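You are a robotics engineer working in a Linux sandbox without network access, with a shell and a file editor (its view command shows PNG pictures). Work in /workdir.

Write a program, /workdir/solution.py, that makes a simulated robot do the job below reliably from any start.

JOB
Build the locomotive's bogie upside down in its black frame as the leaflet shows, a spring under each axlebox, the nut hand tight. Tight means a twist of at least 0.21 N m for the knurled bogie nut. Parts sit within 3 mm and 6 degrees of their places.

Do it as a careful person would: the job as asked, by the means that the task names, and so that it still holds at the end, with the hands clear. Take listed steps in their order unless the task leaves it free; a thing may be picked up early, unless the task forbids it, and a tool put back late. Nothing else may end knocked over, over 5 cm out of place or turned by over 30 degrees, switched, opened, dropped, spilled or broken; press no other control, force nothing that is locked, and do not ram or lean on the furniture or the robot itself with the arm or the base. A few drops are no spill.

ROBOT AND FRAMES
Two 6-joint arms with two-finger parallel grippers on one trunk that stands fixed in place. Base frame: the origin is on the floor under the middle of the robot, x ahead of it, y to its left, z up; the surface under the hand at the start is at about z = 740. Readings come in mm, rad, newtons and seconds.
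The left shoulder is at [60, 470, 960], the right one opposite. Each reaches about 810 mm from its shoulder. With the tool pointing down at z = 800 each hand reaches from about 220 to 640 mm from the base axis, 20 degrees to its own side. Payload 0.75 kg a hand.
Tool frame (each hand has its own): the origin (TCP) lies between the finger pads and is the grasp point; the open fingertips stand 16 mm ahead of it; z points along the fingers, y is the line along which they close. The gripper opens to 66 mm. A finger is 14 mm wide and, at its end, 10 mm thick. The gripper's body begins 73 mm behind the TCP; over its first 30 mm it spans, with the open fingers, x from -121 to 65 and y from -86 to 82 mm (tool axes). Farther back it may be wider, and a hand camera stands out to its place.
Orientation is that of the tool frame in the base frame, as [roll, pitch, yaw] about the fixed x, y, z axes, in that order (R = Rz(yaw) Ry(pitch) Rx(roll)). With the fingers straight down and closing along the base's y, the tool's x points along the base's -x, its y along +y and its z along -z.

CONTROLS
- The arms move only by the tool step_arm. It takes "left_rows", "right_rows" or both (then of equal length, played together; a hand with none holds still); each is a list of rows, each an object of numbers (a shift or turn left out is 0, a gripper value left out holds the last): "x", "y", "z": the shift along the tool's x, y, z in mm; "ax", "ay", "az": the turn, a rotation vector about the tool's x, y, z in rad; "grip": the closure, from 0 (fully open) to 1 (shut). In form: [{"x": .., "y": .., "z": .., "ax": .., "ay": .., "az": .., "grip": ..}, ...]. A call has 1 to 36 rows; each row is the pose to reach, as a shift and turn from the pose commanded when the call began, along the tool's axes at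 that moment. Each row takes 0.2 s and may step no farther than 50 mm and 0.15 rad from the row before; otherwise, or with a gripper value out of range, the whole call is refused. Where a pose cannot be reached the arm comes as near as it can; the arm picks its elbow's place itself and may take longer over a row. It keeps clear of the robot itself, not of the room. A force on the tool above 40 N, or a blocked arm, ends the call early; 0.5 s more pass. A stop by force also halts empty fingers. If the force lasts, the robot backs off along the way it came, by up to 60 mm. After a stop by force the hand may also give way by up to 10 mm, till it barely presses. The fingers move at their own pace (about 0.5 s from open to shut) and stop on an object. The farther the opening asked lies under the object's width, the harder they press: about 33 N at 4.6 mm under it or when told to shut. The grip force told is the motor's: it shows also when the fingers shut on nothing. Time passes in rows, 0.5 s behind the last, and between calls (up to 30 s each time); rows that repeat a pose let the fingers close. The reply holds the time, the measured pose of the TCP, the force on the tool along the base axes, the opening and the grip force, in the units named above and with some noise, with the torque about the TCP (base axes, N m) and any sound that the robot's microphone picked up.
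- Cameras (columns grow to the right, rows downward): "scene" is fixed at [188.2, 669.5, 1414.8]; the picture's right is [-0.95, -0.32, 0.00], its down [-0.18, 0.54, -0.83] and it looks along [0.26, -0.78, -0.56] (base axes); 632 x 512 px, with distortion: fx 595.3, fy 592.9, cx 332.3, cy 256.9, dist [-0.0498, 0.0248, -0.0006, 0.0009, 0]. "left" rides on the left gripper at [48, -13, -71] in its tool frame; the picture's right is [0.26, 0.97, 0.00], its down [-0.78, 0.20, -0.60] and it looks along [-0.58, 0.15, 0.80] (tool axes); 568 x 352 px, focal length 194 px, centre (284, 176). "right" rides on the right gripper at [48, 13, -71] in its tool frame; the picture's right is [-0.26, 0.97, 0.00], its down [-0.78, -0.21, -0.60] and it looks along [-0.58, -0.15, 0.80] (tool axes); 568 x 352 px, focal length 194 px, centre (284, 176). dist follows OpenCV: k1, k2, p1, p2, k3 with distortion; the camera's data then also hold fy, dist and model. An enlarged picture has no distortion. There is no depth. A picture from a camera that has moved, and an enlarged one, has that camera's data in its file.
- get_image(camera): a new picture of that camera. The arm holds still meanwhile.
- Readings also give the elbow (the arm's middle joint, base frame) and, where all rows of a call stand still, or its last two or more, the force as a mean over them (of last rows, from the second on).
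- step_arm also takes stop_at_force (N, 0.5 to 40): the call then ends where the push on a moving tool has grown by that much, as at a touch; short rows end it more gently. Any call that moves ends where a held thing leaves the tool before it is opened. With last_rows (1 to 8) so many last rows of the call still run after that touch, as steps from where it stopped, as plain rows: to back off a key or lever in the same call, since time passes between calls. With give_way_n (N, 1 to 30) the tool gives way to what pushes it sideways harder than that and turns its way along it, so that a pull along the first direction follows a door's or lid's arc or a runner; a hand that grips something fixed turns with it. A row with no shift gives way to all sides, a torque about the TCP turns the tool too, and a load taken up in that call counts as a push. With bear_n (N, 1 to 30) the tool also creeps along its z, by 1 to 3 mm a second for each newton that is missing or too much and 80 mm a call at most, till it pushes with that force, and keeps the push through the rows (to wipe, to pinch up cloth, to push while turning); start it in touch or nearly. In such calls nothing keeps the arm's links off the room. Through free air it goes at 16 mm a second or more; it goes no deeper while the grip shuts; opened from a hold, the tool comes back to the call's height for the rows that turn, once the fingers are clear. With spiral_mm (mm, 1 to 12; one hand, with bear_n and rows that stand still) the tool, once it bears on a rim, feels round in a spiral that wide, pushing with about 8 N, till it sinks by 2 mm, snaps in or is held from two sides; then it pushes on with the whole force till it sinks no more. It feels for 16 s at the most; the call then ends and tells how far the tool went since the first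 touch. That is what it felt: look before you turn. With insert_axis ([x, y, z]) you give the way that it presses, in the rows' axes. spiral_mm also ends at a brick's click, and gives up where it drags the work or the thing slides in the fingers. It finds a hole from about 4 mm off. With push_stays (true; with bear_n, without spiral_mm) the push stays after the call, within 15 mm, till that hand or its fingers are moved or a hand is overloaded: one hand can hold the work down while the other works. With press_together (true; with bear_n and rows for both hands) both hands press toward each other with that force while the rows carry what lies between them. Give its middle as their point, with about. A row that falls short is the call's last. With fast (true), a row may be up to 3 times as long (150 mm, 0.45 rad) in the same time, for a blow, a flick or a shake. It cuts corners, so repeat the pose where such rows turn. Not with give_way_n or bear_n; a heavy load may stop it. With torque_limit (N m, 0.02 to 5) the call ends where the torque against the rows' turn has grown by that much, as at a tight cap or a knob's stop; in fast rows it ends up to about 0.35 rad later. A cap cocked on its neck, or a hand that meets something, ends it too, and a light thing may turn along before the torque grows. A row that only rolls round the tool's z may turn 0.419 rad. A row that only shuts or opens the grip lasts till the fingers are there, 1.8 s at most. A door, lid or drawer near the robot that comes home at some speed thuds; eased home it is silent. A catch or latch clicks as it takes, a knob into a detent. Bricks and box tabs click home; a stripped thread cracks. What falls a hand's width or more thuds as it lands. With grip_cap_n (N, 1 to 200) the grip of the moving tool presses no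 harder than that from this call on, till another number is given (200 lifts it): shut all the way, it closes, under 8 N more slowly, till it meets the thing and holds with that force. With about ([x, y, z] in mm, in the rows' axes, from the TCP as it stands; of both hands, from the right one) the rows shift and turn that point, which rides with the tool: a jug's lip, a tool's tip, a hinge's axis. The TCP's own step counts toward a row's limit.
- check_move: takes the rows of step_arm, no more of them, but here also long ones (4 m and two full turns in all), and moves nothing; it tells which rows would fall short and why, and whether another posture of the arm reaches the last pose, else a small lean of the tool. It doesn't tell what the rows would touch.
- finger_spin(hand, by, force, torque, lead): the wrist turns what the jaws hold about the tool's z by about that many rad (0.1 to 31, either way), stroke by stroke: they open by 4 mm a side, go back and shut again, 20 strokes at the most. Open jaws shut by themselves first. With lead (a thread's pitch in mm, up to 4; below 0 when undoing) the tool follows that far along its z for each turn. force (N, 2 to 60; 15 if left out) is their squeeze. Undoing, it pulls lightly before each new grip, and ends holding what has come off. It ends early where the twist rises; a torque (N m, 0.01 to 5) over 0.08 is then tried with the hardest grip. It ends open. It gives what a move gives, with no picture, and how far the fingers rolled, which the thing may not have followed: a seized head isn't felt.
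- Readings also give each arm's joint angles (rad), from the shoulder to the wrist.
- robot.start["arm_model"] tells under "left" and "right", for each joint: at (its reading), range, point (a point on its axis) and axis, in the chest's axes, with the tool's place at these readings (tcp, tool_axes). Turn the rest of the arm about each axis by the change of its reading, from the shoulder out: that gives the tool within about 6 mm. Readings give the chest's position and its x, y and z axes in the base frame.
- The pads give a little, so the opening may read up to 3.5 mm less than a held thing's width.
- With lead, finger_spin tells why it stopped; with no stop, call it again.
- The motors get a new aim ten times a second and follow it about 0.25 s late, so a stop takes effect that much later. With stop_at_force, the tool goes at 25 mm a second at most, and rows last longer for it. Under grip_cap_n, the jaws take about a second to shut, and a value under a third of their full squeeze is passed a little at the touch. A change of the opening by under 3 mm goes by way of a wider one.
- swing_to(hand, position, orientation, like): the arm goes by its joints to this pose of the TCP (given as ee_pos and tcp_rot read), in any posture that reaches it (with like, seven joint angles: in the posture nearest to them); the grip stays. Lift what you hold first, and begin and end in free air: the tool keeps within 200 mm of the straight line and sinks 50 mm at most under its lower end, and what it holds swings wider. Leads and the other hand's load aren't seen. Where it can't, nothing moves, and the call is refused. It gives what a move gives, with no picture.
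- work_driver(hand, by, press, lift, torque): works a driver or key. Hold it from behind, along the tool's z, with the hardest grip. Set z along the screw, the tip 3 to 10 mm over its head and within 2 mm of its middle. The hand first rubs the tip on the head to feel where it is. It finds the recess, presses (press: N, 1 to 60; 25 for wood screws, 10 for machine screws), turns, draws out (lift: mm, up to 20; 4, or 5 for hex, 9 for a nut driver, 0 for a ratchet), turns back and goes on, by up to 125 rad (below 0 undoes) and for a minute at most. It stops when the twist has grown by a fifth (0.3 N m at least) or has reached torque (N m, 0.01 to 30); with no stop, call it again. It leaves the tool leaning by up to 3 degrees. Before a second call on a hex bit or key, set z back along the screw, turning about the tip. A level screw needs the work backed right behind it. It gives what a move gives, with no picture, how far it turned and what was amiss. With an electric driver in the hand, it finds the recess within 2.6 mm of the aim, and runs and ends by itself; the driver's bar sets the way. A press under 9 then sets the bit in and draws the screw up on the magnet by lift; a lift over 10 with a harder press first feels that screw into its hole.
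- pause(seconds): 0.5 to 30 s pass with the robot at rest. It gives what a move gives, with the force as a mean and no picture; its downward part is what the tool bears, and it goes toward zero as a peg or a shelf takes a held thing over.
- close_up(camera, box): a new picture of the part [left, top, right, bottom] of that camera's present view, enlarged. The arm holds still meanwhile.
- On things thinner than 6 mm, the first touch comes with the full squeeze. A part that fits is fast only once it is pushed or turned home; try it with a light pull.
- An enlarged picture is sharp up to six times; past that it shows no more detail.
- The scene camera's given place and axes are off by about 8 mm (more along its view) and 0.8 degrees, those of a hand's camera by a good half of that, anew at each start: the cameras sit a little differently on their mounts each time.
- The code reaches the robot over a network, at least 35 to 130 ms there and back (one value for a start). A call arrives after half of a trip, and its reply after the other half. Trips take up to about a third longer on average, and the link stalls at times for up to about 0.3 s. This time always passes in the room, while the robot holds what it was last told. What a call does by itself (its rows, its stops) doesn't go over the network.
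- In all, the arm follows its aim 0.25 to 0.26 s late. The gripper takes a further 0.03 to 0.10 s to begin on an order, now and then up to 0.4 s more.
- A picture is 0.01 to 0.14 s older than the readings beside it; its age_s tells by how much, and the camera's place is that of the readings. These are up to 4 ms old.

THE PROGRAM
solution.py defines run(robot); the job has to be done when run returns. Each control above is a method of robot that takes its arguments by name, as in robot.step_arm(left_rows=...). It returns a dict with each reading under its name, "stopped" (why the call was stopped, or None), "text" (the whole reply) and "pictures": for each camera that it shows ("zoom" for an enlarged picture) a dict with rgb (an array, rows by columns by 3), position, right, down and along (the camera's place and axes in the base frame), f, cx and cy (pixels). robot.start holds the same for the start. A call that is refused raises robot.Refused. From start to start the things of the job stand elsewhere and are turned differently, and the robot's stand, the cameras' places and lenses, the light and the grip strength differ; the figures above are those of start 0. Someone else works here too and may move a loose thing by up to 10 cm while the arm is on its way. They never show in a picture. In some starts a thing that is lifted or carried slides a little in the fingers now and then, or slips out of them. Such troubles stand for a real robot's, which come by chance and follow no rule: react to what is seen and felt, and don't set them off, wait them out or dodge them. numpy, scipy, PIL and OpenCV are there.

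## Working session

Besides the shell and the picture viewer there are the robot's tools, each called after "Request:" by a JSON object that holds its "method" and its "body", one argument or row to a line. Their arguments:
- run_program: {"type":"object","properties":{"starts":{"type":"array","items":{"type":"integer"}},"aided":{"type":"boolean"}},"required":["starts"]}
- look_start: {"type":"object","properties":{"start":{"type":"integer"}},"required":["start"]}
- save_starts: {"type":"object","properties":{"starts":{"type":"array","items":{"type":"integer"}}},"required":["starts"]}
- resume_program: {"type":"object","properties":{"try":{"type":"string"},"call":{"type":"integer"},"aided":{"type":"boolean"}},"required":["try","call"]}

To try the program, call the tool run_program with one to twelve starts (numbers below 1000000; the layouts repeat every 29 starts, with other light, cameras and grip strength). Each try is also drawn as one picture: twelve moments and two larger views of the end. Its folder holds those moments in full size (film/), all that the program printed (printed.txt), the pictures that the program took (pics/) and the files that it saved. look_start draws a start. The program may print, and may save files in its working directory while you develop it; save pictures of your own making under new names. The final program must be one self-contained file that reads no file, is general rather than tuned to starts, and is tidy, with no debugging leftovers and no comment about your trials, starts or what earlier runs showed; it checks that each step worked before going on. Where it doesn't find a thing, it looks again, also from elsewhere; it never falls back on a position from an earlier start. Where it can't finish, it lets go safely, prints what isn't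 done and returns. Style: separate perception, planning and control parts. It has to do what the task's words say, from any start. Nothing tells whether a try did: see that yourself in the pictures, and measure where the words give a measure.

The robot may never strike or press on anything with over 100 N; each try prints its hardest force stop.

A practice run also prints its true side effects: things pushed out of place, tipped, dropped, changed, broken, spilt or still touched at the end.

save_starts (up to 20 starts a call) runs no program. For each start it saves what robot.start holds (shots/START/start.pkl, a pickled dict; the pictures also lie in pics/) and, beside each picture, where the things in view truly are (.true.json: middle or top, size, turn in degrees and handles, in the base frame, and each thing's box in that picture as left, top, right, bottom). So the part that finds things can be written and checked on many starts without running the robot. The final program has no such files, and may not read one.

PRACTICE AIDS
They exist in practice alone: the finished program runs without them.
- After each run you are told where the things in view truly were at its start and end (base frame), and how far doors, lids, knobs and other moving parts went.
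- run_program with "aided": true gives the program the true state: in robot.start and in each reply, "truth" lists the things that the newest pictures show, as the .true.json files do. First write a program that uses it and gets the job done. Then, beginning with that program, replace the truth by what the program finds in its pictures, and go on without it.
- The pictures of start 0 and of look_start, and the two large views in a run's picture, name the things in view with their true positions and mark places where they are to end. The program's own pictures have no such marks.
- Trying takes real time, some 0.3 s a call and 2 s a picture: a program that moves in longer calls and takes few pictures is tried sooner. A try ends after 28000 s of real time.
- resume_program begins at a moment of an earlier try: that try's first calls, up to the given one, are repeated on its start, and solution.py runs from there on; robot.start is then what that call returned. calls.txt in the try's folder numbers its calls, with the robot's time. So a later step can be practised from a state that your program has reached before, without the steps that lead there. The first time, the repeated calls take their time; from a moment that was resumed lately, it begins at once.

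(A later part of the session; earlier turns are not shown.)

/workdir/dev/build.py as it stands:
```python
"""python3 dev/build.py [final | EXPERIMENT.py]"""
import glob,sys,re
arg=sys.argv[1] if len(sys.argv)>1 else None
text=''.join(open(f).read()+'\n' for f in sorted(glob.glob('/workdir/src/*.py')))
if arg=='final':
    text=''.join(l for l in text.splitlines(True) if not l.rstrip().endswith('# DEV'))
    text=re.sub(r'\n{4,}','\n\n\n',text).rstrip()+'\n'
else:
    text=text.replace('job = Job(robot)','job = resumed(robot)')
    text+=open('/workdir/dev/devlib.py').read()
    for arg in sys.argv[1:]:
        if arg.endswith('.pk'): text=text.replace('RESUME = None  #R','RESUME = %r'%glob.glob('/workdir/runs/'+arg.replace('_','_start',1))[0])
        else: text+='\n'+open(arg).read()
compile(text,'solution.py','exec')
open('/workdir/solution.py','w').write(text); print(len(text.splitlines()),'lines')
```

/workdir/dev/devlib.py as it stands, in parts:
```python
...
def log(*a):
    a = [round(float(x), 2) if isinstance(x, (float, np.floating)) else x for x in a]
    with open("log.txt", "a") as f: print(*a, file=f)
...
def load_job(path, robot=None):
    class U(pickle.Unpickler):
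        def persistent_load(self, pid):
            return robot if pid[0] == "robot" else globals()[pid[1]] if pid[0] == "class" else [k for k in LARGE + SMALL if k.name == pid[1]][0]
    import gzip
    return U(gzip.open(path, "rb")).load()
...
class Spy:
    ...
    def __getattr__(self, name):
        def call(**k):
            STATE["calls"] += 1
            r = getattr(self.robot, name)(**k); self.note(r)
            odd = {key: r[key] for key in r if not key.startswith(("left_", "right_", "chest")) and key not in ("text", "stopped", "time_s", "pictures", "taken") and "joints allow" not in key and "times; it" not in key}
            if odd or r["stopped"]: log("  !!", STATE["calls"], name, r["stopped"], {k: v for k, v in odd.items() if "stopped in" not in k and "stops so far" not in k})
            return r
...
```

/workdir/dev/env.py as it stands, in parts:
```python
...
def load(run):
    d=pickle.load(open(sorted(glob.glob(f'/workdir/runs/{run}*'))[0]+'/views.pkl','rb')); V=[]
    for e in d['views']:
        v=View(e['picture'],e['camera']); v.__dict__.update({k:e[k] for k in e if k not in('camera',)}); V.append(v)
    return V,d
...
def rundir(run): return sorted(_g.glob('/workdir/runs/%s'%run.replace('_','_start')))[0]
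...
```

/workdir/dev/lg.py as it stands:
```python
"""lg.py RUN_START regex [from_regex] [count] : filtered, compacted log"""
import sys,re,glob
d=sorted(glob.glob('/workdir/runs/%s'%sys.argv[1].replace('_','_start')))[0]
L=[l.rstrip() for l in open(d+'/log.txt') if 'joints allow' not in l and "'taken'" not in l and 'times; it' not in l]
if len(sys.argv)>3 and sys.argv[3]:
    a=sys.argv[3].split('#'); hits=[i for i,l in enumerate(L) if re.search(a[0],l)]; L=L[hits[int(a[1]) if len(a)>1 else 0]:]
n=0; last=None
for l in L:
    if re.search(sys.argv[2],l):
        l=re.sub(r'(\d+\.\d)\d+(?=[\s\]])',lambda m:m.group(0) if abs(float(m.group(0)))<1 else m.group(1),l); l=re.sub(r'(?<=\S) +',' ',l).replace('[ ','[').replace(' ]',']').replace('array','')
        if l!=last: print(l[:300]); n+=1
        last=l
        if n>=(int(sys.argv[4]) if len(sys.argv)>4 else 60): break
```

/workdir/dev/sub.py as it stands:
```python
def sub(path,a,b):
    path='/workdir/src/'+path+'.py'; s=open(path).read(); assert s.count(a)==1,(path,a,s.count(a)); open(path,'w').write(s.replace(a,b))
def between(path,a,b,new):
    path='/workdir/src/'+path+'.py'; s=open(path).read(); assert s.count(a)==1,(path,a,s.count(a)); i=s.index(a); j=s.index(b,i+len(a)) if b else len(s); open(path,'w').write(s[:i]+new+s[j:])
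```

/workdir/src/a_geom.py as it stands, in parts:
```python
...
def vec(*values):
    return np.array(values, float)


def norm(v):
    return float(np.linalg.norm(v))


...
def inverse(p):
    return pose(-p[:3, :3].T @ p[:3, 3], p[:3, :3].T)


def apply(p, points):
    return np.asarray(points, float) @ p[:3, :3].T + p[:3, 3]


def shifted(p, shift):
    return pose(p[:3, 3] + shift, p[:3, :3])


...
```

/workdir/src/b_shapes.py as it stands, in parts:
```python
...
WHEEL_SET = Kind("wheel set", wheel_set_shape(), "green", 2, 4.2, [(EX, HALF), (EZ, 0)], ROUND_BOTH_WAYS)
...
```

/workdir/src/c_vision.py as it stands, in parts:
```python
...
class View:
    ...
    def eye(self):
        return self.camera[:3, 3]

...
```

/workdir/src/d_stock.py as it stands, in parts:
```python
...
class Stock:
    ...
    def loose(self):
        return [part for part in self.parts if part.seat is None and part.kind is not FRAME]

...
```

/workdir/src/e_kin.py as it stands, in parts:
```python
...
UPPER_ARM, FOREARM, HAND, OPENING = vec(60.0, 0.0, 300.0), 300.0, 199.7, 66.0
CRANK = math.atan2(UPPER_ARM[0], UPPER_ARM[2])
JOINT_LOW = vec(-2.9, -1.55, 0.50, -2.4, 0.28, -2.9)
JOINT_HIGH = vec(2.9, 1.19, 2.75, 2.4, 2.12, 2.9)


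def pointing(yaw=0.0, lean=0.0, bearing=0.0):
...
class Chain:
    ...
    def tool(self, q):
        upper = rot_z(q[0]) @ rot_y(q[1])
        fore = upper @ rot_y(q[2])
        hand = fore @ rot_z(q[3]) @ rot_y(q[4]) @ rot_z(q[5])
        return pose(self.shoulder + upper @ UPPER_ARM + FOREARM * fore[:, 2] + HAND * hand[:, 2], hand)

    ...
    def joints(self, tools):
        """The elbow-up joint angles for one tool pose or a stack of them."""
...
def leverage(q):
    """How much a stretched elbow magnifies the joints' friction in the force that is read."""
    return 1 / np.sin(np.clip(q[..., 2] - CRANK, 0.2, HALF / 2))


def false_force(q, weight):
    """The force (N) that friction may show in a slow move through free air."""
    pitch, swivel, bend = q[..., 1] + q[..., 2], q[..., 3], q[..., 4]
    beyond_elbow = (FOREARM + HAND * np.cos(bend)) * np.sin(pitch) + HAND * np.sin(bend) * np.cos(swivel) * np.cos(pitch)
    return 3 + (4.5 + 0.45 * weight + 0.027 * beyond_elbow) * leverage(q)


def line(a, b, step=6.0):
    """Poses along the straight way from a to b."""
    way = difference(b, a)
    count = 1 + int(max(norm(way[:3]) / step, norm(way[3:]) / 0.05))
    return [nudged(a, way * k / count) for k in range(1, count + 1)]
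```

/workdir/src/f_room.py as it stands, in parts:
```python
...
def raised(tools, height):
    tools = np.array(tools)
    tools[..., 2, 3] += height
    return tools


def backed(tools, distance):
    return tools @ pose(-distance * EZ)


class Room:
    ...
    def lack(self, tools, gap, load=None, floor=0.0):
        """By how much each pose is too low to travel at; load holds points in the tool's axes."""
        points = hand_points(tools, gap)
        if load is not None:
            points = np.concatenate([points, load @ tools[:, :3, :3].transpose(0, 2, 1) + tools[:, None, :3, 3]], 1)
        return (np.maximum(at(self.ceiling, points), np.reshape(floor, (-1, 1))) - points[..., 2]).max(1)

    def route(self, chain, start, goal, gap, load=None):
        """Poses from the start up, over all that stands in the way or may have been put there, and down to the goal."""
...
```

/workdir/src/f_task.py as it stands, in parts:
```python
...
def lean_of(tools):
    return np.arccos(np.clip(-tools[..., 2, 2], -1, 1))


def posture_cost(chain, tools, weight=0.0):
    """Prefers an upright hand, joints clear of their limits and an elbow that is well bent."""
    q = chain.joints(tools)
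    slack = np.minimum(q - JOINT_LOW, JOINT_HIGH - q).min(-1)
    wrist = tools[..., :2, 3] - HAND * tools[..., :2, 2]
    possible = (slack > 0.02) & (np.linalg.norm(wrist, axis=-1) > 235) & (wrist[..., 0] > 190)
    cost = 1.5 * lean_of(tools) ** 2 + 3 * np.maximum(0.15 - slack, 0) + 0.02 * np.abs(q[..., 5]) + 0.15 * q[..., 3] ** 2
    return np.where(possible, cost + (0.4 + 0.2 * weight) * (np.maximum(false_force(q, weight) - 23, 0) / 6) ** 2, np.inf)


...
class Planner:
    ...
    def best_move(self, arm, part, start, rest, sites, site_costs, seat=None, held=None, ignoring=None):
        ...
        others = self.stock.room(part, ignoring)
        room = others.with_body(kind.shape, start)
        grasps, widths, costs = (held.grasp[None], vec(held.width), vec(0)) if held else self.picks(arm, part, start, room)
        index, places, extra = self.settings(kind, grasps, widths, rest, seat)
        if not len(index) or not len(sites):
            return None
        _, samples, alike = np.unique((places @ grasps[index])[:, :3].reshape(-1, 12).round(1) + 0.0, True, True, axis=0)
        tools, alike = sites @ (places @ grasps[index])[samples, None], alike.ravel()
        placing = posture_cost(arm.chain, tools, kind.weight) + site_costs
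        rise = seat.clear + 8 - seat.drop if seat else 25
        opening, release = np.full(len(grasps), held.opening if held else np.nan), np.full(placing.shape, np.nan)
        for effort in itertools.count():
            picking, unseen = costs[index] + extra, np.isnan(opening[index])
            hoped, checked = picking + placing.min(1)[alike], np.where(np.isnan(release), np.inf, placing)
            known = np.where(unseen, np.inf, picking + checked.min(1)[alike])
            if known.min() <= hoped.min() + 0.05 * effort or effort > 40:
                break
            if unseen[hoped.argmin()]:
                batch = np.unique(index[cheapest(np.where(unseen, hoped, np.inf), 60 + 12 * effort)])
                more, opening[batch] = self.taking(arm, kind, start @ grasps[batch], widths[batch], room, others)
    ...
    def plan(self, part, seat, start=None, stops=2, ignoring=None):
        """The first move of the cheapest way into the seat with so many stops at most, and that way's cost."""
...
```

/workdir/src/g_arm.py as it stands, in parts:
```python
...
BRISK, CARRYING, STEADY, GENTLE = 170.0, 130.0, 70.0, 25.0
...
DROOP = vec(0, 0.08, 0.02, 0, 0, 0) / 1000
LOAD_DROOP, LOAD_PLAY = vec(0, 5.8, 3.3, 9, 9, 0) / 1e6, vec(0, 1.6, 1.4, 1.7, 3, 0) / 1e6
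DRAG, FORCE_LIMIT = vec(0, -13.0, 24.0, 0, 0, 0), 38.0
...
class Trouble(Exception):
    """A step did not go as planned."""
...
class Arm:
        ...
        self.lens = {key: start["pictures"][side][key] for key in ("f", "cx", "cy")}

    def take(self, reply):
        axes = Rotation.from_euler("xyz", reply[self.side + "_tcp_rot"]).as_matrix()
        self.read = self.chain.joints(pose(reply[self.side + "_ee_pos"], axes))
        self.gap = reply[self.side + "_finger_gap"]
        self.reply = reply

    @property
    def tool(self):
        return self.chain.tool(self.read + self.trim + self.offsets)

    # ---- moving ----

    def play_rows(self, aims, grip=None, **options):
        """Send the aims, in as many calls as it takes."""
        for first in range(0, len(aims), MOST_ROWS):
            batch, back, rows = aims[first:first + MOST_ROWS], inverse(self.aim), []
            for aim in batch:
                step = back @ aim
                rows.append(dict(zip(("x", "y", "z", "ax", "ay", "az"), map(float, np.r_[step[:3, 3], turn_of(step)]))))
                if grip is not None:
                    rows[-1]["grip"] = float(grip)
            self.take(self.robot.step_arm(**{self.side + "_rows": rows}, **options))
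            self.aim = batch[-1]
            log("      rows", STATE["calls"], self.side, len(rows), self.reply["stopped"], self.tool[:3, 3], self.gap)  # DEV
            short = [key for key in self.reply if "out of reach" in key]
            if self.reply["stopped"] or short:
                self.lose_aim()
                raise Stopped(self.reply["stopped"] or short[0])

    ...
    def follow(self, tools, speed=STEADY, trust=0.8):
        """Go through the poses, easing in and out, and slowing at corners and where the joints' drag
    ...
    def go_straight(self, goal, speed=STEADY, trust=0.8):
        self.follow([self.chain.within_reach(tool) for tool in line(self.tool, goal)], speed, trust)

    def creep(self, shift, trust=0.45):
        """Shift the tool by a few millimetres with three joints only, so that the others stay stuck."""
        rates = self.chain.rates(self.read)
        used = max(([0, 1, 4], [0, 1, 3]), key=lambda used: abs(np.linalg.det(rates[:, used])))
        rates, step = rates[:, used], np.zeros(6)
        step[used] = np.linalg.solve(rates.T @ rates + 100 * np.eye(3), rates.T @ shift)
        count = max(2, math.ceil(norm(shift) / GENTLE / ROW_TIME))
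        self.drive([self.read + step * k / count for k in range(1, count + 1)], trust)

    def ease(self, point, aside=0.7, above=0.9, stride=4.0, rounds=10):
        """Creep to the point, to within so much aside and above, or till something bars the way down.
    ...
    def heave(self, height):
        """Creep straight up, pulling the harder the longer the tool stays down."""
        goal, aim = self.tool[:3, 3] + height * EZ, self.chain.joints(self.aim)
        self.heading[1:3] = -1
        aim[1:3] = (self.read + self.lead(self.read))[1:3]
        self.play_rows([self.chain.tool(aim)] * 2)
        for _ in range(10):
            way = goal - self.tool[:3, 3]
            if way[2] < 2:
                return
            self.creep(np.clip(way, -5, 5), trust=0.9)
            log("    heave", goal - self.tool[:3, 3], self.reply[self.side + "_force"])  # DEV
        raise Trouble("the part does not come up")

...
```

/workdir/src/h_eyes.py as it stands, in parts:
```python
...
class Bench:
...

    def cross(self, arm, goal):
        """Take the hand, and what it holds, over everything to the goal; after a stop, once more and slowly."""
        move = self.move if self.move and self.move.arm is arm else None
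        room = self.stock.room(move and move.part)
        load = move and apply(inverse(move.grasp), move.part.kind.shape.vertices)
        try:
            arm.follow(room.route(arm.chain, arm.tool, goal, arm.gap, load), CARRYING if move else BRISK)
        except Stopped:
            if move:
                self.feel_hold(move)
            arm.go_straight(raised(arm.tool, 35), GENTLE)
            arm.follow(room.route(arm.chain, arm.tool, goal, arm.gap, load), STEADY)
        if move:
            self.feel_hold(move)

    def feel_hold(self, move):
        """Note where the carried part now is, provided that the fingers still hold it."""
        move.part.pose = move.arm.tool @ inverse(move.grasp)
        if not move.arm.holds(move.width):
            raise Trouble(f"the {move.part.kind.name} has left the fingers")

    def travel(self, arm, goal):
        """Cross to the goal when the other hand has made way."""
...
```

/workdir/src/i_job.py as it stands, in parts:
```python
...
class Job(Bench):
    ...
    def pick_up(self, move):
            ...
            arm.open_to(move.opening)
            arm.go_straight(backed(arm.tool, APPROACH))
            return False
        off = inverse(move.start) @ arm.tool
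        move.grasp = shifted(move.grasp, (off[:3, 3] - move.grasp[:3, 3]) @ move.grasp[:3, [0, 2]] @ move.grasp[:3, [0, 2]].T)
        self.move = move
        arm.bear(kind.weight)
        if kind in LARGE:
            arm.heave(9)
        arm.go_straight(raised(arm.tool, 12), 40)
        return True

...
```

```bash
cd /workdir
cat src/f_room.py; cat > /tmp/w.py <<'E'
exec(open('/workdir/dev/env.py').read())
import json
for n in range(15):
    T={}
    for f in glob.glob(f'/workdir/shots/{n}/pics/*.true.json'):
        d=json.load(open(f)); d=d if isinstance(d,list) else d.get('things',d)
        for t in d:
            if t['name'] in('wheel set','keep plate','bogie frame','bogie parts board'): T[t['name'],tuple(np.round(t['centre']).astype(int).tolist())]=t
    print(n,*['%s%s y%.0f t%s L%.0f R%.0f |'%(k[0][:7],k[1],t['yaw'],t.get('tilt'),np.hypot(k[1][0]-60,k[1][1]-470),np.hypot(k[1][0]-60,k[1][1]+470)) for k,t in sorted(T.items()) if 'board' not in k[0]])
E
python3 /tmp/w.py
```

```text
# ======================================================================================
# Planning: room for the hand
# ======================================================================================

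FAR = 10.0
HAND_BOXES = [((-120, -28, -150), (-56, 28, -92)), ((-56, -14, -140), (-30, 14, -116)), ((26, -24, -102), (67, 24, -72)),
              ((-29, -84, -115), (29, 84, -74)), ((-40, -40, -215), (32, 40, -115))]


def skin_of(low, high, spacing):
    """Points all over the faces of a box."""
    axes = [np.linspace(a, b, 2 + int((b - a) / spacing)) for a, b in zip(low, high)]
    points = np.stack(np.meshgrid(*axes), -1).reshape(-1, 3)
    return points[(np.isclose(points, low) | np.isclose(points, high)).any(1)]


def hand_skin():
    """Points on the shut hand; for each, the way it goes as the hand opens and the extra room it needs."""
    pad = [skin_of((-7, 0, z), (7, 10, z), 4.9) for z in (16, 12, 8, 3, -3, -9, -16, -24, -34)]
    pad = [ring[(np.abs(ring[:, 0]) > 6) | (np.abs(ring[:, 1] - 5) > 4)] for ring in pad]
    blade = [skin_of((x0, y0, z), (x1, y1, z), 16) for z, x0, x1, y0, y1 in (
        (-8, -10, 13.5, 2.4, 12.6), (-16, -12.7, 15, 3.2, 16.3), (-24, -15.6, 16.7, 4, 19.9), (-32, -18.5, 18.2, 4.9, 23.5),
        (-40, -21.3, 19.8, 5.7, 27), (-50, -25, 28, 6.5, 32), (-62, -27, 24, 6.5, 32))]
    groups = [(np.vstack(points) * (1, side, 1), side, room) for points, room in ((pad, 0), (blade, -2)) for side in (1, -1)]
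    for low, high in HAND_BOXES:
        fine, coarse = skin_of(low, high, 14), skin_of(low, high, 26)
        groups.append((np.vstack([fine[fine[:, 2] > -80], coarse[(coarse[:, 2] <= -80) & (coarse[:, 2] > low[2])]]), 0, 3))
    return tuple(np.concatenate(column) for column in zip(*[
        (points, np.full(len(points), side), np.full(len(points), room)) for points, side, room in groups]))


SKIN, SKIN_SIDE, SKIN_ROOM = hand_skin()
FINGER_SKIN, BODY_SKIN = np.flatnonzero(SKIN_SIDE), np.flatnonzero(SKIN_SIDE == 0)
OUTERMOST = np.r_[np.flatnonzero((SKIN[:, 2] == TIP) & (np.abs(SKIN[:, 0]) > 6) & (np.abs(np.abs(SKIN[:, 1]) - 5) > 4)),
                  BODY_SKIN[ConvexHull(SKIN[BODY_SKIN]).vertices]]


def hand_points(tools, gaps, which=slice(None)):
    """The skin of the hand at each of the poses and openings, as [pose, point, axis]."""
    spread_by = (tools[:, :3, 1] * np.reshape(gaps, (-1, 1)) / 2)[:, None] * SKIN_SIDE[which, None]
    return SKIN[which] @ tools[:, :3, :3].transpose(0, 2, 1) + tools[:, None, :3, 3] + spread_by


@functools.lru_cache(maxsize=None)
def field_of(shape):
    """The distances from the shape, up to FAR, on a grid: its corner, its cell and its values."""
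    cell, low = 0.75 if shape.radius < 30 else 1.5, shape.low - FAR
    values = np.full(((shape.high + FAR - low) / cell).astype(int) + 3, FAR, np.float32)
    for hull, planes in zip(shape.hulls, shape.planes):
        block = tuple(slice(int(a / cell), int(b / cell) + 2) for a, b in zip(hull.min(0) - shape.low, hull.max(0) + FAR - low))
        x, y, z = (axis * cell + corner for axis, corner in zip(np.ogrid[block], low))
        height = functools.reduce(np.maximum, (a * x + b * y + c * z + d for a, b, c, d in planes))
        values[block] = np.minimum(values[block], height)
    return low, cell, values


def raised(tools, height):
    tools = np.array(tools)
    tools[..., 2, 3] += height
    return tools


def backed(tools, distance):
    return tools @ pose(-distance * EZ)


class Room:
    """The ground and the bodies (shape, pose) that the hand has to keep clear of."""

    TRAVEL_MARGIN, TRAVEL_SLOPE, TRAVEL_FLOOR = 16.0, 0.7, TABLE + 100

    def __init__(self, ground, bodies):
        self.ground, self.bodies = ground, [(FIXTURES, ground.board)] + bodies

    def with_body(self, shape, place):
        return Room(self.ground, self.bodies[1:] + [(shape, place)])

    def distances(self, points):
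        """Each point's distance from the bodies, the board's sides and the clutter, up to FAR."""
        gaps = np.minimum(points[:, 2] - at(self.ground.canopy, points), FAR)
        low = np.flatnonzero(points[:, 2] < TABLE + BOARD_HEIGHT)
        gaps[low] = np.minimum(gaps[low], self.ground.beyond_board(points[low]))
        low = np.flatnonzero(points[:, 2] < at(self.skyline, points))
        x, y, z = points[low].T
        for shape, place in self.bodies:
            box = apply(place, shape.box_corners)
            (x0, y0, _), (x1, y1, z1) = box.min(0) - FAR, box.max(0) + FAR
            near = low[(x > x0) & (x < x1) & (y > y0) & (y < y1) & (z < z1)]
            if len(near):
                corner, cell, values = field_of(shape)
                cells = (apply(inverse(place), points[near]) - corner) / cell
                gaps[near] = np.minimum(gaps[near], map_coordinates(values, cells.T, order=1, cval=FAR))
        return gaps

    def clearance(self, tools, gaps, which=slice(None)):
        """How far the hand stays from everything but the ground under it, for each pose and opening."""
        points = hand_points(tools, gaps, which)
        return (self.distances(points.reshape(-1, 3)).reshape(len(tools), -1) - SKIN_ROOM[which]).min(1)

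    def height(self, tools, gaps):
        """How high the hand stands over the table or the board."""
        points = hand_points(tools, gaps, OUTERMOST)
        return (points[..., 2] - self.ground.level(points) - SKIN_ROOM[OUTERMOST]).min(1)

    def tops(self):
        """A map of the bodies' heights (zero where there is none)."""
        tops = np.zeros(GRID.shape[:2], np.float32)
        hulls = [apply(place, hull) for shape, place in self.bodies for hull in shape.hulls]
        for hull in sorted(hulls, key=lambda hull: hull[:, 2].max()):
            cells = ((hull[:, 1::-1] - GRID_LOW[::-1]) / CELL).round().astype(np.int32)
            cv2.fillConvexPoly(tops, cv2.convexHull(cells), float(hull[:, 2].max()))
        return tops

    def skyline(self):
        """A map of the height above which no body is near."""
        return cv2.dilate(self.tops, np.ones((round(2 * FAR / CELL) + 1,) * 2)) + FAR

    def ceiling(self):
        """A map of the least height to travel at."""
        tops = np.maximum(np.maximum(self.tops, self.ground.canopy), TABLE + 28).astype(np.float32)
        return cv2.dilate(tops, disc(self.TRAVEL_MARGIN / CELL)) + self.TRAVEL_MARGIN

    def free(self):
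        """A map of the distance to the nearest thing or edge."""
        bare = self.ground.open & (self.tops == 0) & (np.abs(self.ground.outside) > CELL)
        return cv2.distanceTransform(bare.astype(np.uint8), cv2.DIST_L2, 3) * CELL

    def lack(self, tools, gap, load=None, floor=0.0):
        """By how much each pose is too low to travel at; load holds points in the tool's axes."""
        points = hand_points(tools, gap)
        if load is not None:
            points = np.concatenate([points, load @ tools[:, :3, :3].transpose(0, 2, 1) + tools[:, None, :3, 3]], 1)
        return (np.maximum(at(self.ceiling, points), np.reshape(floor, (-1, 1))) - points[..., 2]).max(1)

    def route(self, chain, start, goal, gap, load=None):
        """Poses from the start up, over all that stands in the way or may have been put there, and down to the goal."""
        way = np.array([start] + chain.sweep(start, goal))
        along = np.cumsum(np.r_[0, np.linalg.norm(np.diff(way[:, :2, 3], axis=0), axis=1)])
        lifted, floor = way, self.TRAVEL_FLOOR * (np.minimum(along, along[-1] - along) > 30)
        for _ in range(2):
            least = lifted[:, 2, 3] + self.lack(lifted, gap, load, floor)
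            heights = (least - self.TRAVEL_SLOPE * np.abs(along[:, None] - along)).max(1)
            heights = np.maximum(heights, lifted[:, 2, 3])
            lifted = np.array([chain.within_reach(tool) for tool in raised(way, heights - way[:, 2, 3])])
        return line(start, lifted[0]) + list(lifted[1:]) + line(lifted[-1], goal)
0 bogie f(499, -334, 779) y-14 t0 L916 R460 | keep pl(475, -50, 764) y0 t0 L665 R590 | wheel s(495, 64, 791) y-90 t11 L595 R689 | wheel s(515, 220, 783) y138 t11 L519 R827 |
1 bogie f(538, -312, 779) y-115 t0 L917 R503 | keep pl(525, -50, 764) y0 t0 L698 R627 | wheel s(545, 65, 791) y-90 t8 L632 R722 | wheel s(545, 170, 791) y-90 t8 L570 R803 |
2 bogie f(512, -227, 779) y10 t0 L831 R513 | keep pl(525, -50, 764) y0 t0 L698 R627 | wheel s(545, 64, 791) y-90 t8 L633 R721 | wheel s(545, 169, 791) y-90 t8 L571 R802 |
3 bogie f(393, -369, 779) y-94 t0 L903 R348 | keep pl(475, -100, 764) y0 t0 L705 R556 | wheel s(495, 14, 791) y-90 t8 L630 R651 | wheel s(495, 119, 791) y-90 t8 L559 R732 |
4 bogie f(405, -324, 779) y-48 t0 L866 R375 | keep pl(475, -50, 764) y0 t0 L665 R590 | wheel s(435, 113, 789) y-90 t45 L518 R693 | wheel s(476, 268, 779) y94 t66 L462 R847 |
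5 bogie f(458, -433, 779) y80 t0 L987 R400 | keep pl(475, -150, 764) y0 t0 L746 R524 | wheel s(495, -36, 791) y-90 t10 L667 R614 | wheel s(547, 140, 779) y73 t9 L588 R781 |
6 bogie f(366, -264, 779) y10 t0 L795 R369 | keep pl(475, -50, 764) y0 t0 L665 R590 | wheel s(495, 64, 791) y-90 t11 L595 R689 | wheel s(536, 194, 783) y-172 t11 L550 R817 |
7 bogie f(491, -363, 779) y-163 t0 L938 R444 | keep pl(525, -50, 764) y0 t0 L698 R627 | wheel s(468, -219, 779) y43 t0 L801 R479 | wheel s(501, 145, 789) y-1 t9 L548 R757 |
8 bogie f(515, -371, 779) y162 t0 L956 R466 | keep pl(525, -50, 764) y0 t0 L698 R627 | wheel s(545, 65, 791) y-90 t8 L632 R722 | wheel s(545, 170, 791) y-90 t8 L570 R803 |
9 bogie f(573, -409, 779) y-179 t0 L1018 R517 | keep pl(575, -100, 764) y0 t0 L768 R634 | wheel s(595, 15, 791) y-90 t11 L702 R722 | wheel s(631, 209, 779) y-100 t45 L628 R887 |
10 bogie f(523, -347, 779) y-12 t0 L939 R479 | keep pl(525, -50, 764) y0 t0 L698 R627 | wheel s(545, 64, 791) y-90 t11 L633 R721 | wheel s(598, 220, 783) y90 t11 L593 R875 |
11 bogie f(499, -284, 779) y-64 t0 L872 R477 | keep pl(525, -50, 764) y0 t0 L698 R627 | wheel s(545, 64, 791) y-90 t8 L633 R721 | wheel s(545, 169, 791) y-90 t8 L571 R802 |
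12 bogie f(425, -239, 779) y25 t0 L797 R432 | keep pl(475, -50, 764) y0 t0 L665 R590 | wheel s(495, 64, 791) y-90 t11 L595 R689 | wheel s(641, 319, 779) y-118 t168 L600 R980 |
13 bogie f(560, -377, 779) y38 t0 L984 R509 | keep pl(625, -50, 764) y0 t0 L768 R704 | wheel s(645, 65, 791) y-90 t11 L712 R793 | wheel s(661, 237, 783) y67 t11 L645 R928 |
14 bogie f(417, -207, 779) y8 t0 L765 R443 | keep pl(525, -50, 764) y0 t0 L698 R627 | wheel s(545, 64, 791) y-90 t8 L633 R721 | wheel s(545, 169, 791) y-90 t8 L571 R802 |
```

```bash
cd /workdir && cat > /tmp/ed.py <<'E'
exec(open('dev/sub.py').read())
between('e_kin','def false_force(q, weight):','def line(a, b','''def levers(q):
    """How far the upper arm, the forearm and the hand each reach out from the shoulder's axis."""
    pitch, swivel, bend = q[..., 1] + q[..., 2], q[..., 3], q[..., 4]
    return (norm(UPPER_ARM) * np.sin(q[..., 1] + CRANK), FOREARM * np.sin(pitch),
            HAND * (np.cos(bend) * np.sin(pitch) + np.sin(bend) * np.cos(swivel) * np.cos(pitch)))


def false_force(q, weight):
    """The force (N) that friction may show in a slow move through free air."""
    return 3 + (4.5 + 0.45 * weight + 0.027 * sum(levers(q)[1:])) * leverage(q)


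def overload(q, weight):
    """By how much (N m) the arm and its load weigh more than the shoulder lifts with ease."""
    return sum((share + weight) * lever for share, lever in zip(LINK_WEIGHTS, levers(q))) / 1000 - SHOULDER_LIFT


''')
sub('e_kin','JOINT_HIGH = vec(2.9, 1.19, 2.75, 2.4, 2.12, 2.9)\n','JOINT_HIGH = vec(2.9, 1.19, 2.75, 2.4, 2.12, 2.9)\nLINK_WEIGHTS, SHOULDER_LIFT = (19.8, 10.9, 3.3), 10.3\n')
sub('f_task','''    return np.where(possible, cost + (0.4 + 0.2 * weight) * (np.maximum(false_force(q, weight) - 23, 0) / 6) ** 2, np.inf)''',
'''    cost += (0.4 + 0.1 * weight) * (np.maximum(false_force(q, weight) - 23, 0) / 6) ** 2
    excess = overload(q, weight) + 0.1
    return np.where(possible, cost + (excess > 0) * (0.8 + 0.5 * excess), np.inf)''')
sub('f_task','''        placing = posture_cost(arm.chain, tools, kind.weight) + site_costs
''','''        placing = posture_cost(arm.chain, tools, kind.weight) + site_costs
        if seat:
            placing += 8 * np.maximum(overload(arm.chain.joints(tools), kind.weight) + 0.1, 0)
''')
sub('f_room','''    def route(self, chain, start, goal, gap, load=None):''','''    def route(self, chain, start, goal, gap, load=None, higher=0.0):''')
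sub('f_room','''self.TRAVEL_FLOOR * (np.minimum''','''(self.TRAVEL_FLOOR + higher) * (np.minimum''')
open('src/f_room.py','a').write('''
    def hoisting(self, chain, start, gap, load, weight):
        """Stages of poses that bring in a load which is too heavy for the shoulder where it is.

        The elbow lifts it and the wrist tucks it under the forearm; only then does the shoulder
        rise and the elbow bend. These two never work against each other, which would read as a blow.
        """
        first, best = chain.joints(start), None
        most_lift = max(first[2] - CRANK - 0.22, 0)
        for lift in np.unique(np.minimum(np.arange(0, 0.6, 0.08), most_lift)):
            wrists = [backed(chain.tool(q), HAND)[:3, 3] for q in (first, first - lift * np.eye(6)[2])]
            lifted = chain.joints(shifted(start, wrists[1] - wrists[0]))
            for swivel, bend, roll in itertools.product((0, -0.5, 0.5, -0.9, 0.9), (1.0, 1.5, 1.85, 2.12), (0, -0.7, 0.7)):
                tucked = np.r_[lifted[:3], swivel, max(bend, lifted[4]), np.clip(lifted[5] + roll, -2.8, 2.8)]
                cost = 10 * max(overload(tucked, weight), 0) + leverage(tucked) + 0.3 * np.abs(tucked - lifted).sum()
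                if best is None or cost < best[0]:
                    tools = np.array([chain.tool(q) for q in np.linspace(lifted, tucked, 7)])
                    cost += max(self.lack(tools, gap, load).max(), 0) ** 2 / 30
                    if best is None or cost < best[0]:
                        best = cost, lifted, tucked
        _, lifted, tucked = best
        risen = tucked - vec(0, 0.33, 0.04, 0, 0, 0)
        stations = [first, lifted, tucked, risen, risen + vec(0, 0.02, 0.45, 0, -0.3, 0)]
        return [[chain.tool(q) for q in np.linspace(a, b, 13)[1:]] for a, b in zip(stations, stations[1:])]
''')
sub('g_arm','''LOAD_DROOP, LOAD_PLAY = vec(0, 5.8, 3.3, 9, 9, 0) / 1e6, vec(0, 1.6, 1.4, 1.7, 3, 0) / 1e6''','''LOAD_DROOP, LOAD_PLAY = vec(0, 7, 1, 9, 16, 0) / 1e6, vec(0, 3.3, 0.5, 1.7, 3, 0) / 1e6''')
sub('g_arm','''        used = max(([0, 1, 4], [0, 1, 3]), key=''','''        lifter = 2 if self.overloaded else 1
        used = max(([0, lifter, 4], [0, lifter, 3]), key=''')
sub('g_arm','''    # ---- moving ----
''','''    @property
    def overloaded(self):
        return overload(self.read, self.load) > 0.15

    def stalls_on(self, tools):
        """Tells whether the shoulder would have to lift more than it can on the way through the poses."""
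        path = self.chain.joints(np.array([self.tool] + list(tools)))
        return np.maximum(-np.diff(path[:, 1]), 0) @ (overload(path[1:], self.load) > 0.15) > 0.01

    # ---- moving ----
''')
sub('g_arm','''        self.heading[1:3] = -1
''','''        self.heading[1:3] = -0.6 if self.overloaded else -1, -1
''')
between('h_eyes','    def cross(self, arm, goal):','    def feel_hold(','''    def cross(self, arm, goal):
        """Take the hand, and what it holds, over everything to the goal; after a stop, higher and more slowly."""
        move = self.move if self.move and self.move.arm is arm else None
        room = self.stock.room(move and move.part)
        load = move and apply(inverse(move.grasp), move.part.kind.shape.vertices)
        for stops in range(5):
            try:
                way = room.route(arm.chain, arm.tool, goal, arm.gap, load, 25 * stops)
                if move and (arm.stalls_on(way) or stops and overload(arm.read, arm.load) > -0.6):
                    for stage in room.hoisting(arm.chain, arm.tool, arm.gap, load, arm.load):
                        arm.follow(stage, CARRYING / 2 / (1 + stops / 2), trust=0)
                        log("  hoist", arm.tool[:3, 3], arm.read, overload(arm.read, arm.load), arm.reply[arm.side + "_force"])  # DEV
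                    way = room.route(arm.chain, arm.tool, goal, arm.gap, load, 25 * stops)
                return arm.follow(way, (CARRYING if move else BRISK) / (1 + stops))
            except Stopped:
                pass
            finally:
                if move:
                    self.feel_hold(move)
        raise Trouble("the arm was stopped on its way")

''')
sub('i_job','''            arm.heave(9)
        arm.go_straight(raised(arm.tool, 12), 40)
''','''            arm.heave(10)
        else:
            arm.go_straight(raised(arm.tool, 12), 40)
''')
s=open('dev/devlib.py').read()
s=s.replace('''and "times; it" not in key}''','''and "times; it" not in key and "stops so far" not in key and "stopped in" not in key}''').replace('''name, r["stopped"], {k: v for k, v in odd.items() if "stopped in" not in k and "stops so far" not in k})''','''name, r["stopped"] and r["stopped"][:75], odd)''').replace('self.reply["stopped"], self.tool','bool(self.reply["stopped"]), self.tool')
open('dev/devlib.py','w').write(s)
sub('g_arm','len(rows), self.reply["stopped"], self.tool','len(rows), "STOP" if self.reply["stopped"] else "", self.tool')
E
python3 /tmp/ed.py && cat > /tmp/h1.py <<'E'
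exec(open('/workdir/dev/env.py').read())
job=load_job(rundir('020_10')+'/job_0635.pk')
for a in (job.left, job.right): a.load=0.0
S=job.stock
W=[p for p in S.loose() if p.kind is WHEEL_SET]
for p in W:
    t=time.time(); m,c=job.planner.plan(p,job.seats[8]); ch=m.arm.chain
    print(m.arm.side,bool(m.seat),c,m.start[:3,3],m.goal[:3,3],np.degrees(lean_of(np.array([m.pick,m.goal@m.grasp]))),ch.joints(m.pick),overload(ch.joints(np.array([m.pick,m.goal@m.grasp])),4.2),time.time()-t)
    t=time.time(); load=apply(inverse(m.grasp),WHEEL_SET.shape.vertices); room=S.room(p)
    H=room.hoisting(ch,raised(m.pick,9),13,load,4.2)
    for st in H: print('  ',st[-1][:3,3],ch.joints(st[-1]),overload(ch.joints(st[-1]),4.2),room.lack(np.array(st),13,load).max())
    print(time.time()-t)
E
python3 /tmp/h1.py
```

```text
right True 5.793609793936359 [549.05  63.41 791.41] [ 476.3  -344.71  784.91] [49.31 22.85] [ 0.78  1.1   0.87  0.53  0.38 -2.6 ] [ 2.05 -1.39] 3.710793972015381
   [561.89  74.45 897.51] [ 0.78  1.08  0.55  0.3   0.68 -2.34] 2.360892457627596 39.94666624044453
   [ 497.38 -227.7   928.8 ] [ 0.78  1.08  0.55 -0.9   2.12 -2.34] 0.42815511527009953 -3.0921208939072358
   [ 487.4  -237.5  1095.32] [ 0.78  0.75  0.51 -0.9   2.12 -2.34] -0.5038660868324278 -112.85892242188208
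   [ 509.11 -241.65  972.66] [ 0.78  0.77  0.96 -0.9   1.82 -2.34] -0.27719609691917313 -142.10045900576392
0.5820174217224121
left False 6.776264918198405 [614.68 224.8  779.14] [448.    48.   788.67] [23.25 26.82] [-0.38  0.85  1.22 -0.19  0.69 -0.29] [ 0.6  -0.22] 0.7418317794799805
   [641.14 215.1  884.27] [-0.38  0.84  0.9  -0.14  1.02 -0.36] 1.0412124238387417 39.62232600014477
   [469.84 209.05 910.52] [-0.38  0.84  0.9  -0.5   1.85 -0.36] -0.13684612789318784 -8.92421121709242
   [ 465.32  210.83 1078.64] [-0.38  0.51  0.86 -0.5   1.85 -0.36] -1.2623330247280986 -71.92640797368256
   [443.76 215.39 940.92] [-0.38  0.53  1.31 -0.5   1.55 -0.36] -1.3796954884331107 -89.5411476484486
0.4528341293334961
```

```bash
cd /workdir && python3 dev/build.py 020_10/job_0635.pk
```

```text
2588 lines
```

Request:
{"method": "resume_program", "body": {
  "try": "020_start10",
  "call": 635,
  "aided": true
}}

```text
start 10: the program ran to its end; ended at 1469 s after 281 calls; force stops 0; side effects: none; picture: runs/036_start10/film.png
truly, at the start (base frame, mm): bogie frame middle [523.0, -347.0, 779.0], turned -12.0 degrees; bogie spring middle [514.0, 219.0, 757.0], turned 65.0 degrees; bronze axlebox middle [467.0, -126.0, 761.0], turned -25.0 degrees; bogie spring middle [379.0, 62.0, 757.0], turned -115.0 degrees; bronze axlebox middle [447.0, 199.0, 761.0], turned 52.0 degrees; bogie spring middle [326.0, 95.0, 747.0], turned 71.0 degrees; bronze axlebox middle [477.0, -175.0, 751.0], turned 144.0 degrees; bogie spring middle [413.0, -165.0, 747.0], turned -15.0 degrees; bronze axlebox middle [349.0, -168.0, 751.0], turned 1.0 degrees; wheel set middle [598.0, 220.0, 783.0], turned 90.0 degrees; wheel set middle [545.0, 64.0, 791.0], turned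 -90.0 degrees; keep plate middle [525.0, -50.0, 764.0], turned 0.0 degrees; thick washer middle [387.0, -45.0, 760.0], turned -90.0 degrees; knurled bogie nut middle [342.0, -104.0, 752.0], turned 3.0 degrees; bogie parts board middle [487.0, 45.0, 766.0], turned -90.0 degrees; bogie leaflet middle [766.0, -187.0, 873.0], turned -83.0 degrees
truly, at the end (base frame, mm): bogie frame middle [533.0, -352.0, 779.0], turned -8.0 degrees; bronze axlebox middle [588.0, -389.0, 779.0], turned -8.0 degrees; bronze axlebox middle [596.0, -330.0, 779.0], turned -8.0 degrees; bronze axlebox middle [477.0, -314.0, 779.0], turned 173.0 degrees; bronze axlebox middle [469.0, -373.0, 779.0], turned -7.0 degrees; wheel set middle [593.0, -359.0, 784.0], turned -8.0 degrees; wheel set middle [474.0, -343.0, 784.0], turned 172.0 degrees; keep plate middle [533.0, -352.0, 796.0], turned 172.0 degrees; thick washer middle [533.0, -352.0, 802.0], turned -159.0 degrees; knurled bogie nut middle [533.0, -352.0, 820.0], turned 101.0 degrees; valve bonnet middle [513.0, 465.0, 768.0], turned -90.0 degrees; pivot pin middle [510.0, 530.0, 761.0], turned -90.0 degrees; copper washer middle [513.0, 400.0, 759.0], turned -90.0 degrees; green t-shirt middle [507.0, -609.0, 773.0]; whistle disc middle [509.0, 343.0, 758.0], turned -90.0 degrees; whistle parts board middle [549.0, 515.0, 753.0], turned -90.0 degrees
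```

```bash
cd /workdir && python3 dev/lg.py 036_10 'PLAN|TROUBLE|SEATED|BARRED|LOST|sight|grip|held|hoist|frame|spin|nut|hunt|!!' '' 90; ls runs/036_start10/*.pk
```

```text
PLAN wheel set right seat [549.0 63.4 791.4] [476.3 -344.7 784.9] cost 5.7 lean [49.3 22.8] 13.0 27.0 22.0 [-0. 0. 6.] t 865.3 cpu 5.1
  sight 0.7 False [547.9 63.6 789.0] [-1.0 0.18 -2.3] true [548.7 62.7 791.] tilt 11
  grip 0.39 12.7 13.0 [1.8 -0.11 2.2 0.84 -2.1 -1.3]
  hoist [564.5 75.2 907.5] [0.77 1.0 0.54 0.33 0.69 -2.4] 2.3 [-1.5, -0.5, -8.3]
  hoist [496.0 -229.6 916.8] [0.77 1.1 0.54 -0.89 2.1 -2.4] 0.45 [2.6, 3.7, -2.8]
  hoist [487.7 -237.2 1089.3] [0.78 0.76 0.52 -0.89 2.1 -2.4] -0.47 [4.4, 3.2, -9.7]
  hoist [508.2 -243.9 963.5] [0.77 0.79 0.96 -0.88 1.8 -2.4] -0.26 [0.1, 1.0, -0.6]
  frame 0.78 673 [-1.1 0.46 -0.33 0.42 0.15 0.03] z 741.19
  held 0.73 346 [1.4 0.06 0.91 -0.05 -1.9 0.11] true-fit [0.02 -0.88 0.73] tilt 30/2
  frame 0.75 678 [0.09 -0.66 0.17 -0.27 0.09 -0.03] z 741.35
  held 0.73 348 [-0.04 -0.08 0.15 -0.01 0.04 0.03] true-fit [0.18 -0.59 0.11] tilt 30/0
  frame 0.78 630 [-0.21 0.17 -0.01 0.05 -0.08 -0.] z 741.35
  frame 0.74 1118 [0.03 0.64 0.54 0.27 0.03 -0.14] z 741.89
  SEATED wheel set 0.64 556 [-0.01 -0.39 -2.7 0.23 -0. 0.3] true [475.4 -344.9 784.] tilt 34 in frame [-60.5 -0.43 44.]
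PLAN wheel set left table [614.6 224.8 779.1] [448. 48. 788.6] cost 3.0 lean [23.2 26.8] 13.0 27.0 22.0 [-0. 0. 6.] t 817.6 cpu 7.6
  sight 0.38 False [611.4 219.4 774.0] [-3.2 -5.3 -5.0] true [602.2 217.5 783.] tilt 11
  grip -0.99 12.5 13.0 [-1.1 -1.7 -0.49 -0.11 -0.49 -0.23]
  hoist [636.7 209.9 879.4] [-0.39 0.87 0.84 -0.15 1.1 -0.32] 1.1 [1.4, -2.1, -10.8]
  hoist [478.6 205.6 914.3] [-0.39 0.87 0.83 -0.47 1.8 -0.33] 0.0 [-0.3, 0.6, -7.1]
  hoist [473.9 207.3 1078.5] [-0.39 0.55 0.78 -0.48 1.8 -0.33] -1.0 [3.4, -2.1, -8.9]
  hoist [452.0 211.8 935.6] [-0.39 0.57 1.2 -0.47 1.5 -0.32] -1.1 [1.2, -0.9, 0.1]
  held 0.25 282 [0.24 0. 0.69 -0.1 0.72 -0.23] true-fit [5.3 -0.24 -12.8] tilt 37/1
PLAN wheel set right seat [446.2 49.7 788.6] [594.0 -361.2 785.4] cost 2.7 lean [33.2 21.1] 13.0 27.0 22.0 [0. -0. 6.] t 957.0 cpu 11.9
  sight 0.57 False [447.7 60.7 787.6] [1.4 10.9 -1.0] true [448.7 61.1 789.] tilt 27
  grip -0.85 12.8 13.0 [0.21 -0.5 -0.34 0.47 -0.09 0.06]
  hoist [454.0 79.6 874.6] [1.0 0.94 0.79 -0.35 0.9 -0.51] 1.5 [1.9, 3.9, -8.4]
  hoist [360.1 -128.7 907.8] [1.0 0.94 0.8 -0.49 2.1 -0.51] -0.12 [11.2, 19.5, -8.8]
  hoist [359.6 -130.2 1057.1] [1.0 0.61 0.78 -0.49 2.1 -0.5] -1.0 [9.2, 12.9, -3.4]
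  hoist [357.5 -154.8 926.5] [1.0 0.65 1.2 -0.49 1.8 -0.51] -1.1 [0.0, 0.7, -0.1]
  frame 0.53 190 [-0.83 1.2 -2.4 -0.26 -0.11 0.31] z 739.45
  hunt 0.2 805 [-79.1 122.4 -1.8 -0.15 0. 82.9]
  hunt 0.78 59 [89.8 93.1 -1.8 -0.08 -0.04 11.8]
  hunt 0.77 117 [124.0 12.8 0.05 0.1 -0.01 3.8]
  hunt 0.39 110 [84.0 84.6 -1.6 -0.2 -0.17 67.6]
TROUBLE the frame was not found
  held 0.43 307 [-3.1 -0.03 -0.37 -0.01 0.86 -0.04] true-fit [2.5 -2.0 0.77] tilt 4/1
PLAN wheel set right seat [384.3 -205.4 778.6] [594.0 -361.2 785.4] cost 0.46 lean [0. 14.9] 13.0 27.0 22.0 [0. 0. 6.] t 1119.3 cpu 35.5
  sight 0.77 False [382.0 -200.7 777.7] [-2.2 4.7 -0.96] true [380.8 -202.6 779.] tilt 9
  grip 0.48 12.5 13.0 [0.06 -0.05 0.48 -0. -0.08 0.15]
  frame 0.75 679 [0.64 -0.35 -0.49 -0. -0.39 0.04] z 741.4
  held 0.51 255 [0.62 0.08 0.15 -0. 0.94 0.26] true-fit [0.64 -0.18 0.15] tilt 25/1
  frame 0.78 540 [-0.1 0.16 -0.1 -0.07 0.07 -0.05] z 741.29
  frame 0.72 818 [-0.19 -0.18 0.45 0.16 0.16 0.19] z 741.74
  SEATED wheel set 0.72 533 [0.19 1.5 -2.6 0.37 -0. -0.09] true [594.3 -363.3 784.] tilt 31 in frame [59.8 -1.6 44.]
PLAN keep plate right seat [528.5 -50.9 764.0] [534.8 -353.2 797.7] cost 2.2 lean [30.1 29.7] 44.0 58.0 53.0 [6.9 0. 14.5] t 1164.6 cpu 40.5
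  sight 0.81 True [528.5 -50.8 764.1] [0.08 0.03 0.08] true [528.3 -51.1 764.] tilt 0
  grip 0.59 43.8 44.0 [-0.1 -0.04 -0.21 0.1 -0.75 -0.23]
  frame 0.73 324 [-0.67 -0.82 -1.0 -0.88 -0.15 -0.06] z 740.74
  held 0.81 450 [0.23 -0.05 -0.36 0.69 -0.82 0.17] true-fit [-0.81 -0.85 1.0] tilt 1/1
  frame 0.72 355 [-0.11 0.53 -0.08 0.63 -0.3 0.08] z 740.66
  frame 0.74 490 [0.64 0.72 1.0 0.25 0.52 -0.32] z 741.7
  SEATED keep plate 0.85 696 [0.1 0.2 -0.37 1.0 0.31 -0.09] true [535.3 -354.1 796.] tilt 0 in frame [0.14 -0.99 56.]
PLAN washer right seat [390.1 -47.3 760.0] [534.7 -352.8 808.2] cost 0.84 lean [0.07 0.2] 22.6 36.6 31.6 [0. 0. 13.6] t 1229.4 cpu 43.8
  sight 0.86 True [389.4 -45.4 759.9] [-0.64 1.9 -0.04] true [390.4 -46.7 760.] tilt 0
  grip 0.12 22.0 22.6 [0.61 0.07 -0.68 -0.07 -0.18 0.57]
  frame 0.7 311 [0.83 -0.12 1.3 -0.18 0.35 0.09] z 743.03
  held 0.72 164 [0.51 0.07 -0.72 0.11 2.3 0.] true-fit [-0.79 -1.2 2.2] tilt 1/3
  frame 0.74 290 [-0.3 0.33 -0.29 0.14 0.17 0.01] z 742.74
  held 0.74 162 [-0.02 -0.02 0.14 0.21 0.24 -0.01] true-fit [-0.64 -1.5 2.1] tilt 1/1
  frame 0.72 358 [0.07 0.03 1.5 -0.1 -0.92 -0.01] z 744.25
  frame 0.66 519 [-0.78 -0.99 -3.2 -0.34 0.18 0.03] z 740.98
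  SEATED washer 0.87 194 [-0.4 0.09 2.2 -2.2 -2.9 0.] true [535.3 -353.1 802.] tilt 0 in frame [0. -0. 62.]
PLAN nut right table [345.3 -104.0 752.4] [448. -208. 749.] cost 1.0 lean [19.2 30.] 27.8 41.8 36.8 [-1.5 0. 12.6] t 1270.8 cpu 46.8
  sight 0.92 False [346.3 -102.8 752.5] [1.0 1.2 0.12] true [346.2 -105.5 752.] tilt 47
  grip 0.34 27.0 27.8 [0.25 -0.04 0.04 1.3 0.11 0.]
  held 0.94 142 [0.98 -0.06 0.04 0.23 5.2 0.14] true-fit [-0.21 -1.0 -0.17] tilt 2/4
PLAN nut right seat [447.4 -208.2 749.] [534.2 -352.9 823.9] cost 0.21 lean [0. 0.41] 27.8 41.8 36.8 [0. 0. 11.] t 1303.9 cpu 48.6
  sight 0.8 True [447.7 -207.1 748.9] [0.39 1.0 -0.01] true [447.8 -208.9 749.] tilt 0
  grip 0.08 27.1 27.8 [0.09 0.09 0.78 -0.03 0.08 0.04]
  frame 0.68 266 [0.98 0.59 1.6 0.17 0.44 -0.17] z 742.63
  held 0.72 200 [0.37 0.07 -1.1 0.04 1.3 -0.] true-fit [-0.55 -1. 2.1] tilt 1/1
  frame 0.76 258 [-0.03 0.01 0.01 0.09 -0.2 0.13] z 742.64
  held 0.69 200 [-0.02 -0.02 0.09 -0.13 0.05 0.] true-fit [0.14 -1.2 1.1] tilt 1/1
  frame 0.73 250 [-0.14 0.15 0.36 0.09 0.18 0.03] z 743.0
  nut at 6.95
  !! 906 finger_spin None {'fingers rolled': 5.428, 'strokes': 6}
  spin [1.0 2.3 -10.0] None {'stopped': None, 'time_s': 1417.8, 'fingers rolled': 5.428, 'strokes': 6, 'pictures': {}}
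  !! 907 finger_spin the arm has no room for the strokes {'fingers rolled': 0.052, 'strokes': 3}
  spin [2.0 0.64 -6.4] the arm has no room for the strokes {'stopped': 'the arm has no room for the strokes', 'time_s': 1451.1, 'fingers rolled': 0.052, 'strokes': 3, 'pictures': {}}
  frame 0.72 350 [2.3 -1.4 3.2 0.65 -0.24 0.13] z 746.3
  SEATED nut 0.85 142 [1.2 -0.5 2.0 3.6 4.0 -0.] true [535.3 -354.1 820.] tilt 0 in frame [0. 0. 80.]
runs/036_start10/job_0681.pk
runs/036_start10/job_0782.pk
runs/036_start10/job_0824.pk
runs/036_start10/job_0854.pk
runs/036_start10/job_0905nut.pk
runs/036_start10/job_0914.pk
```

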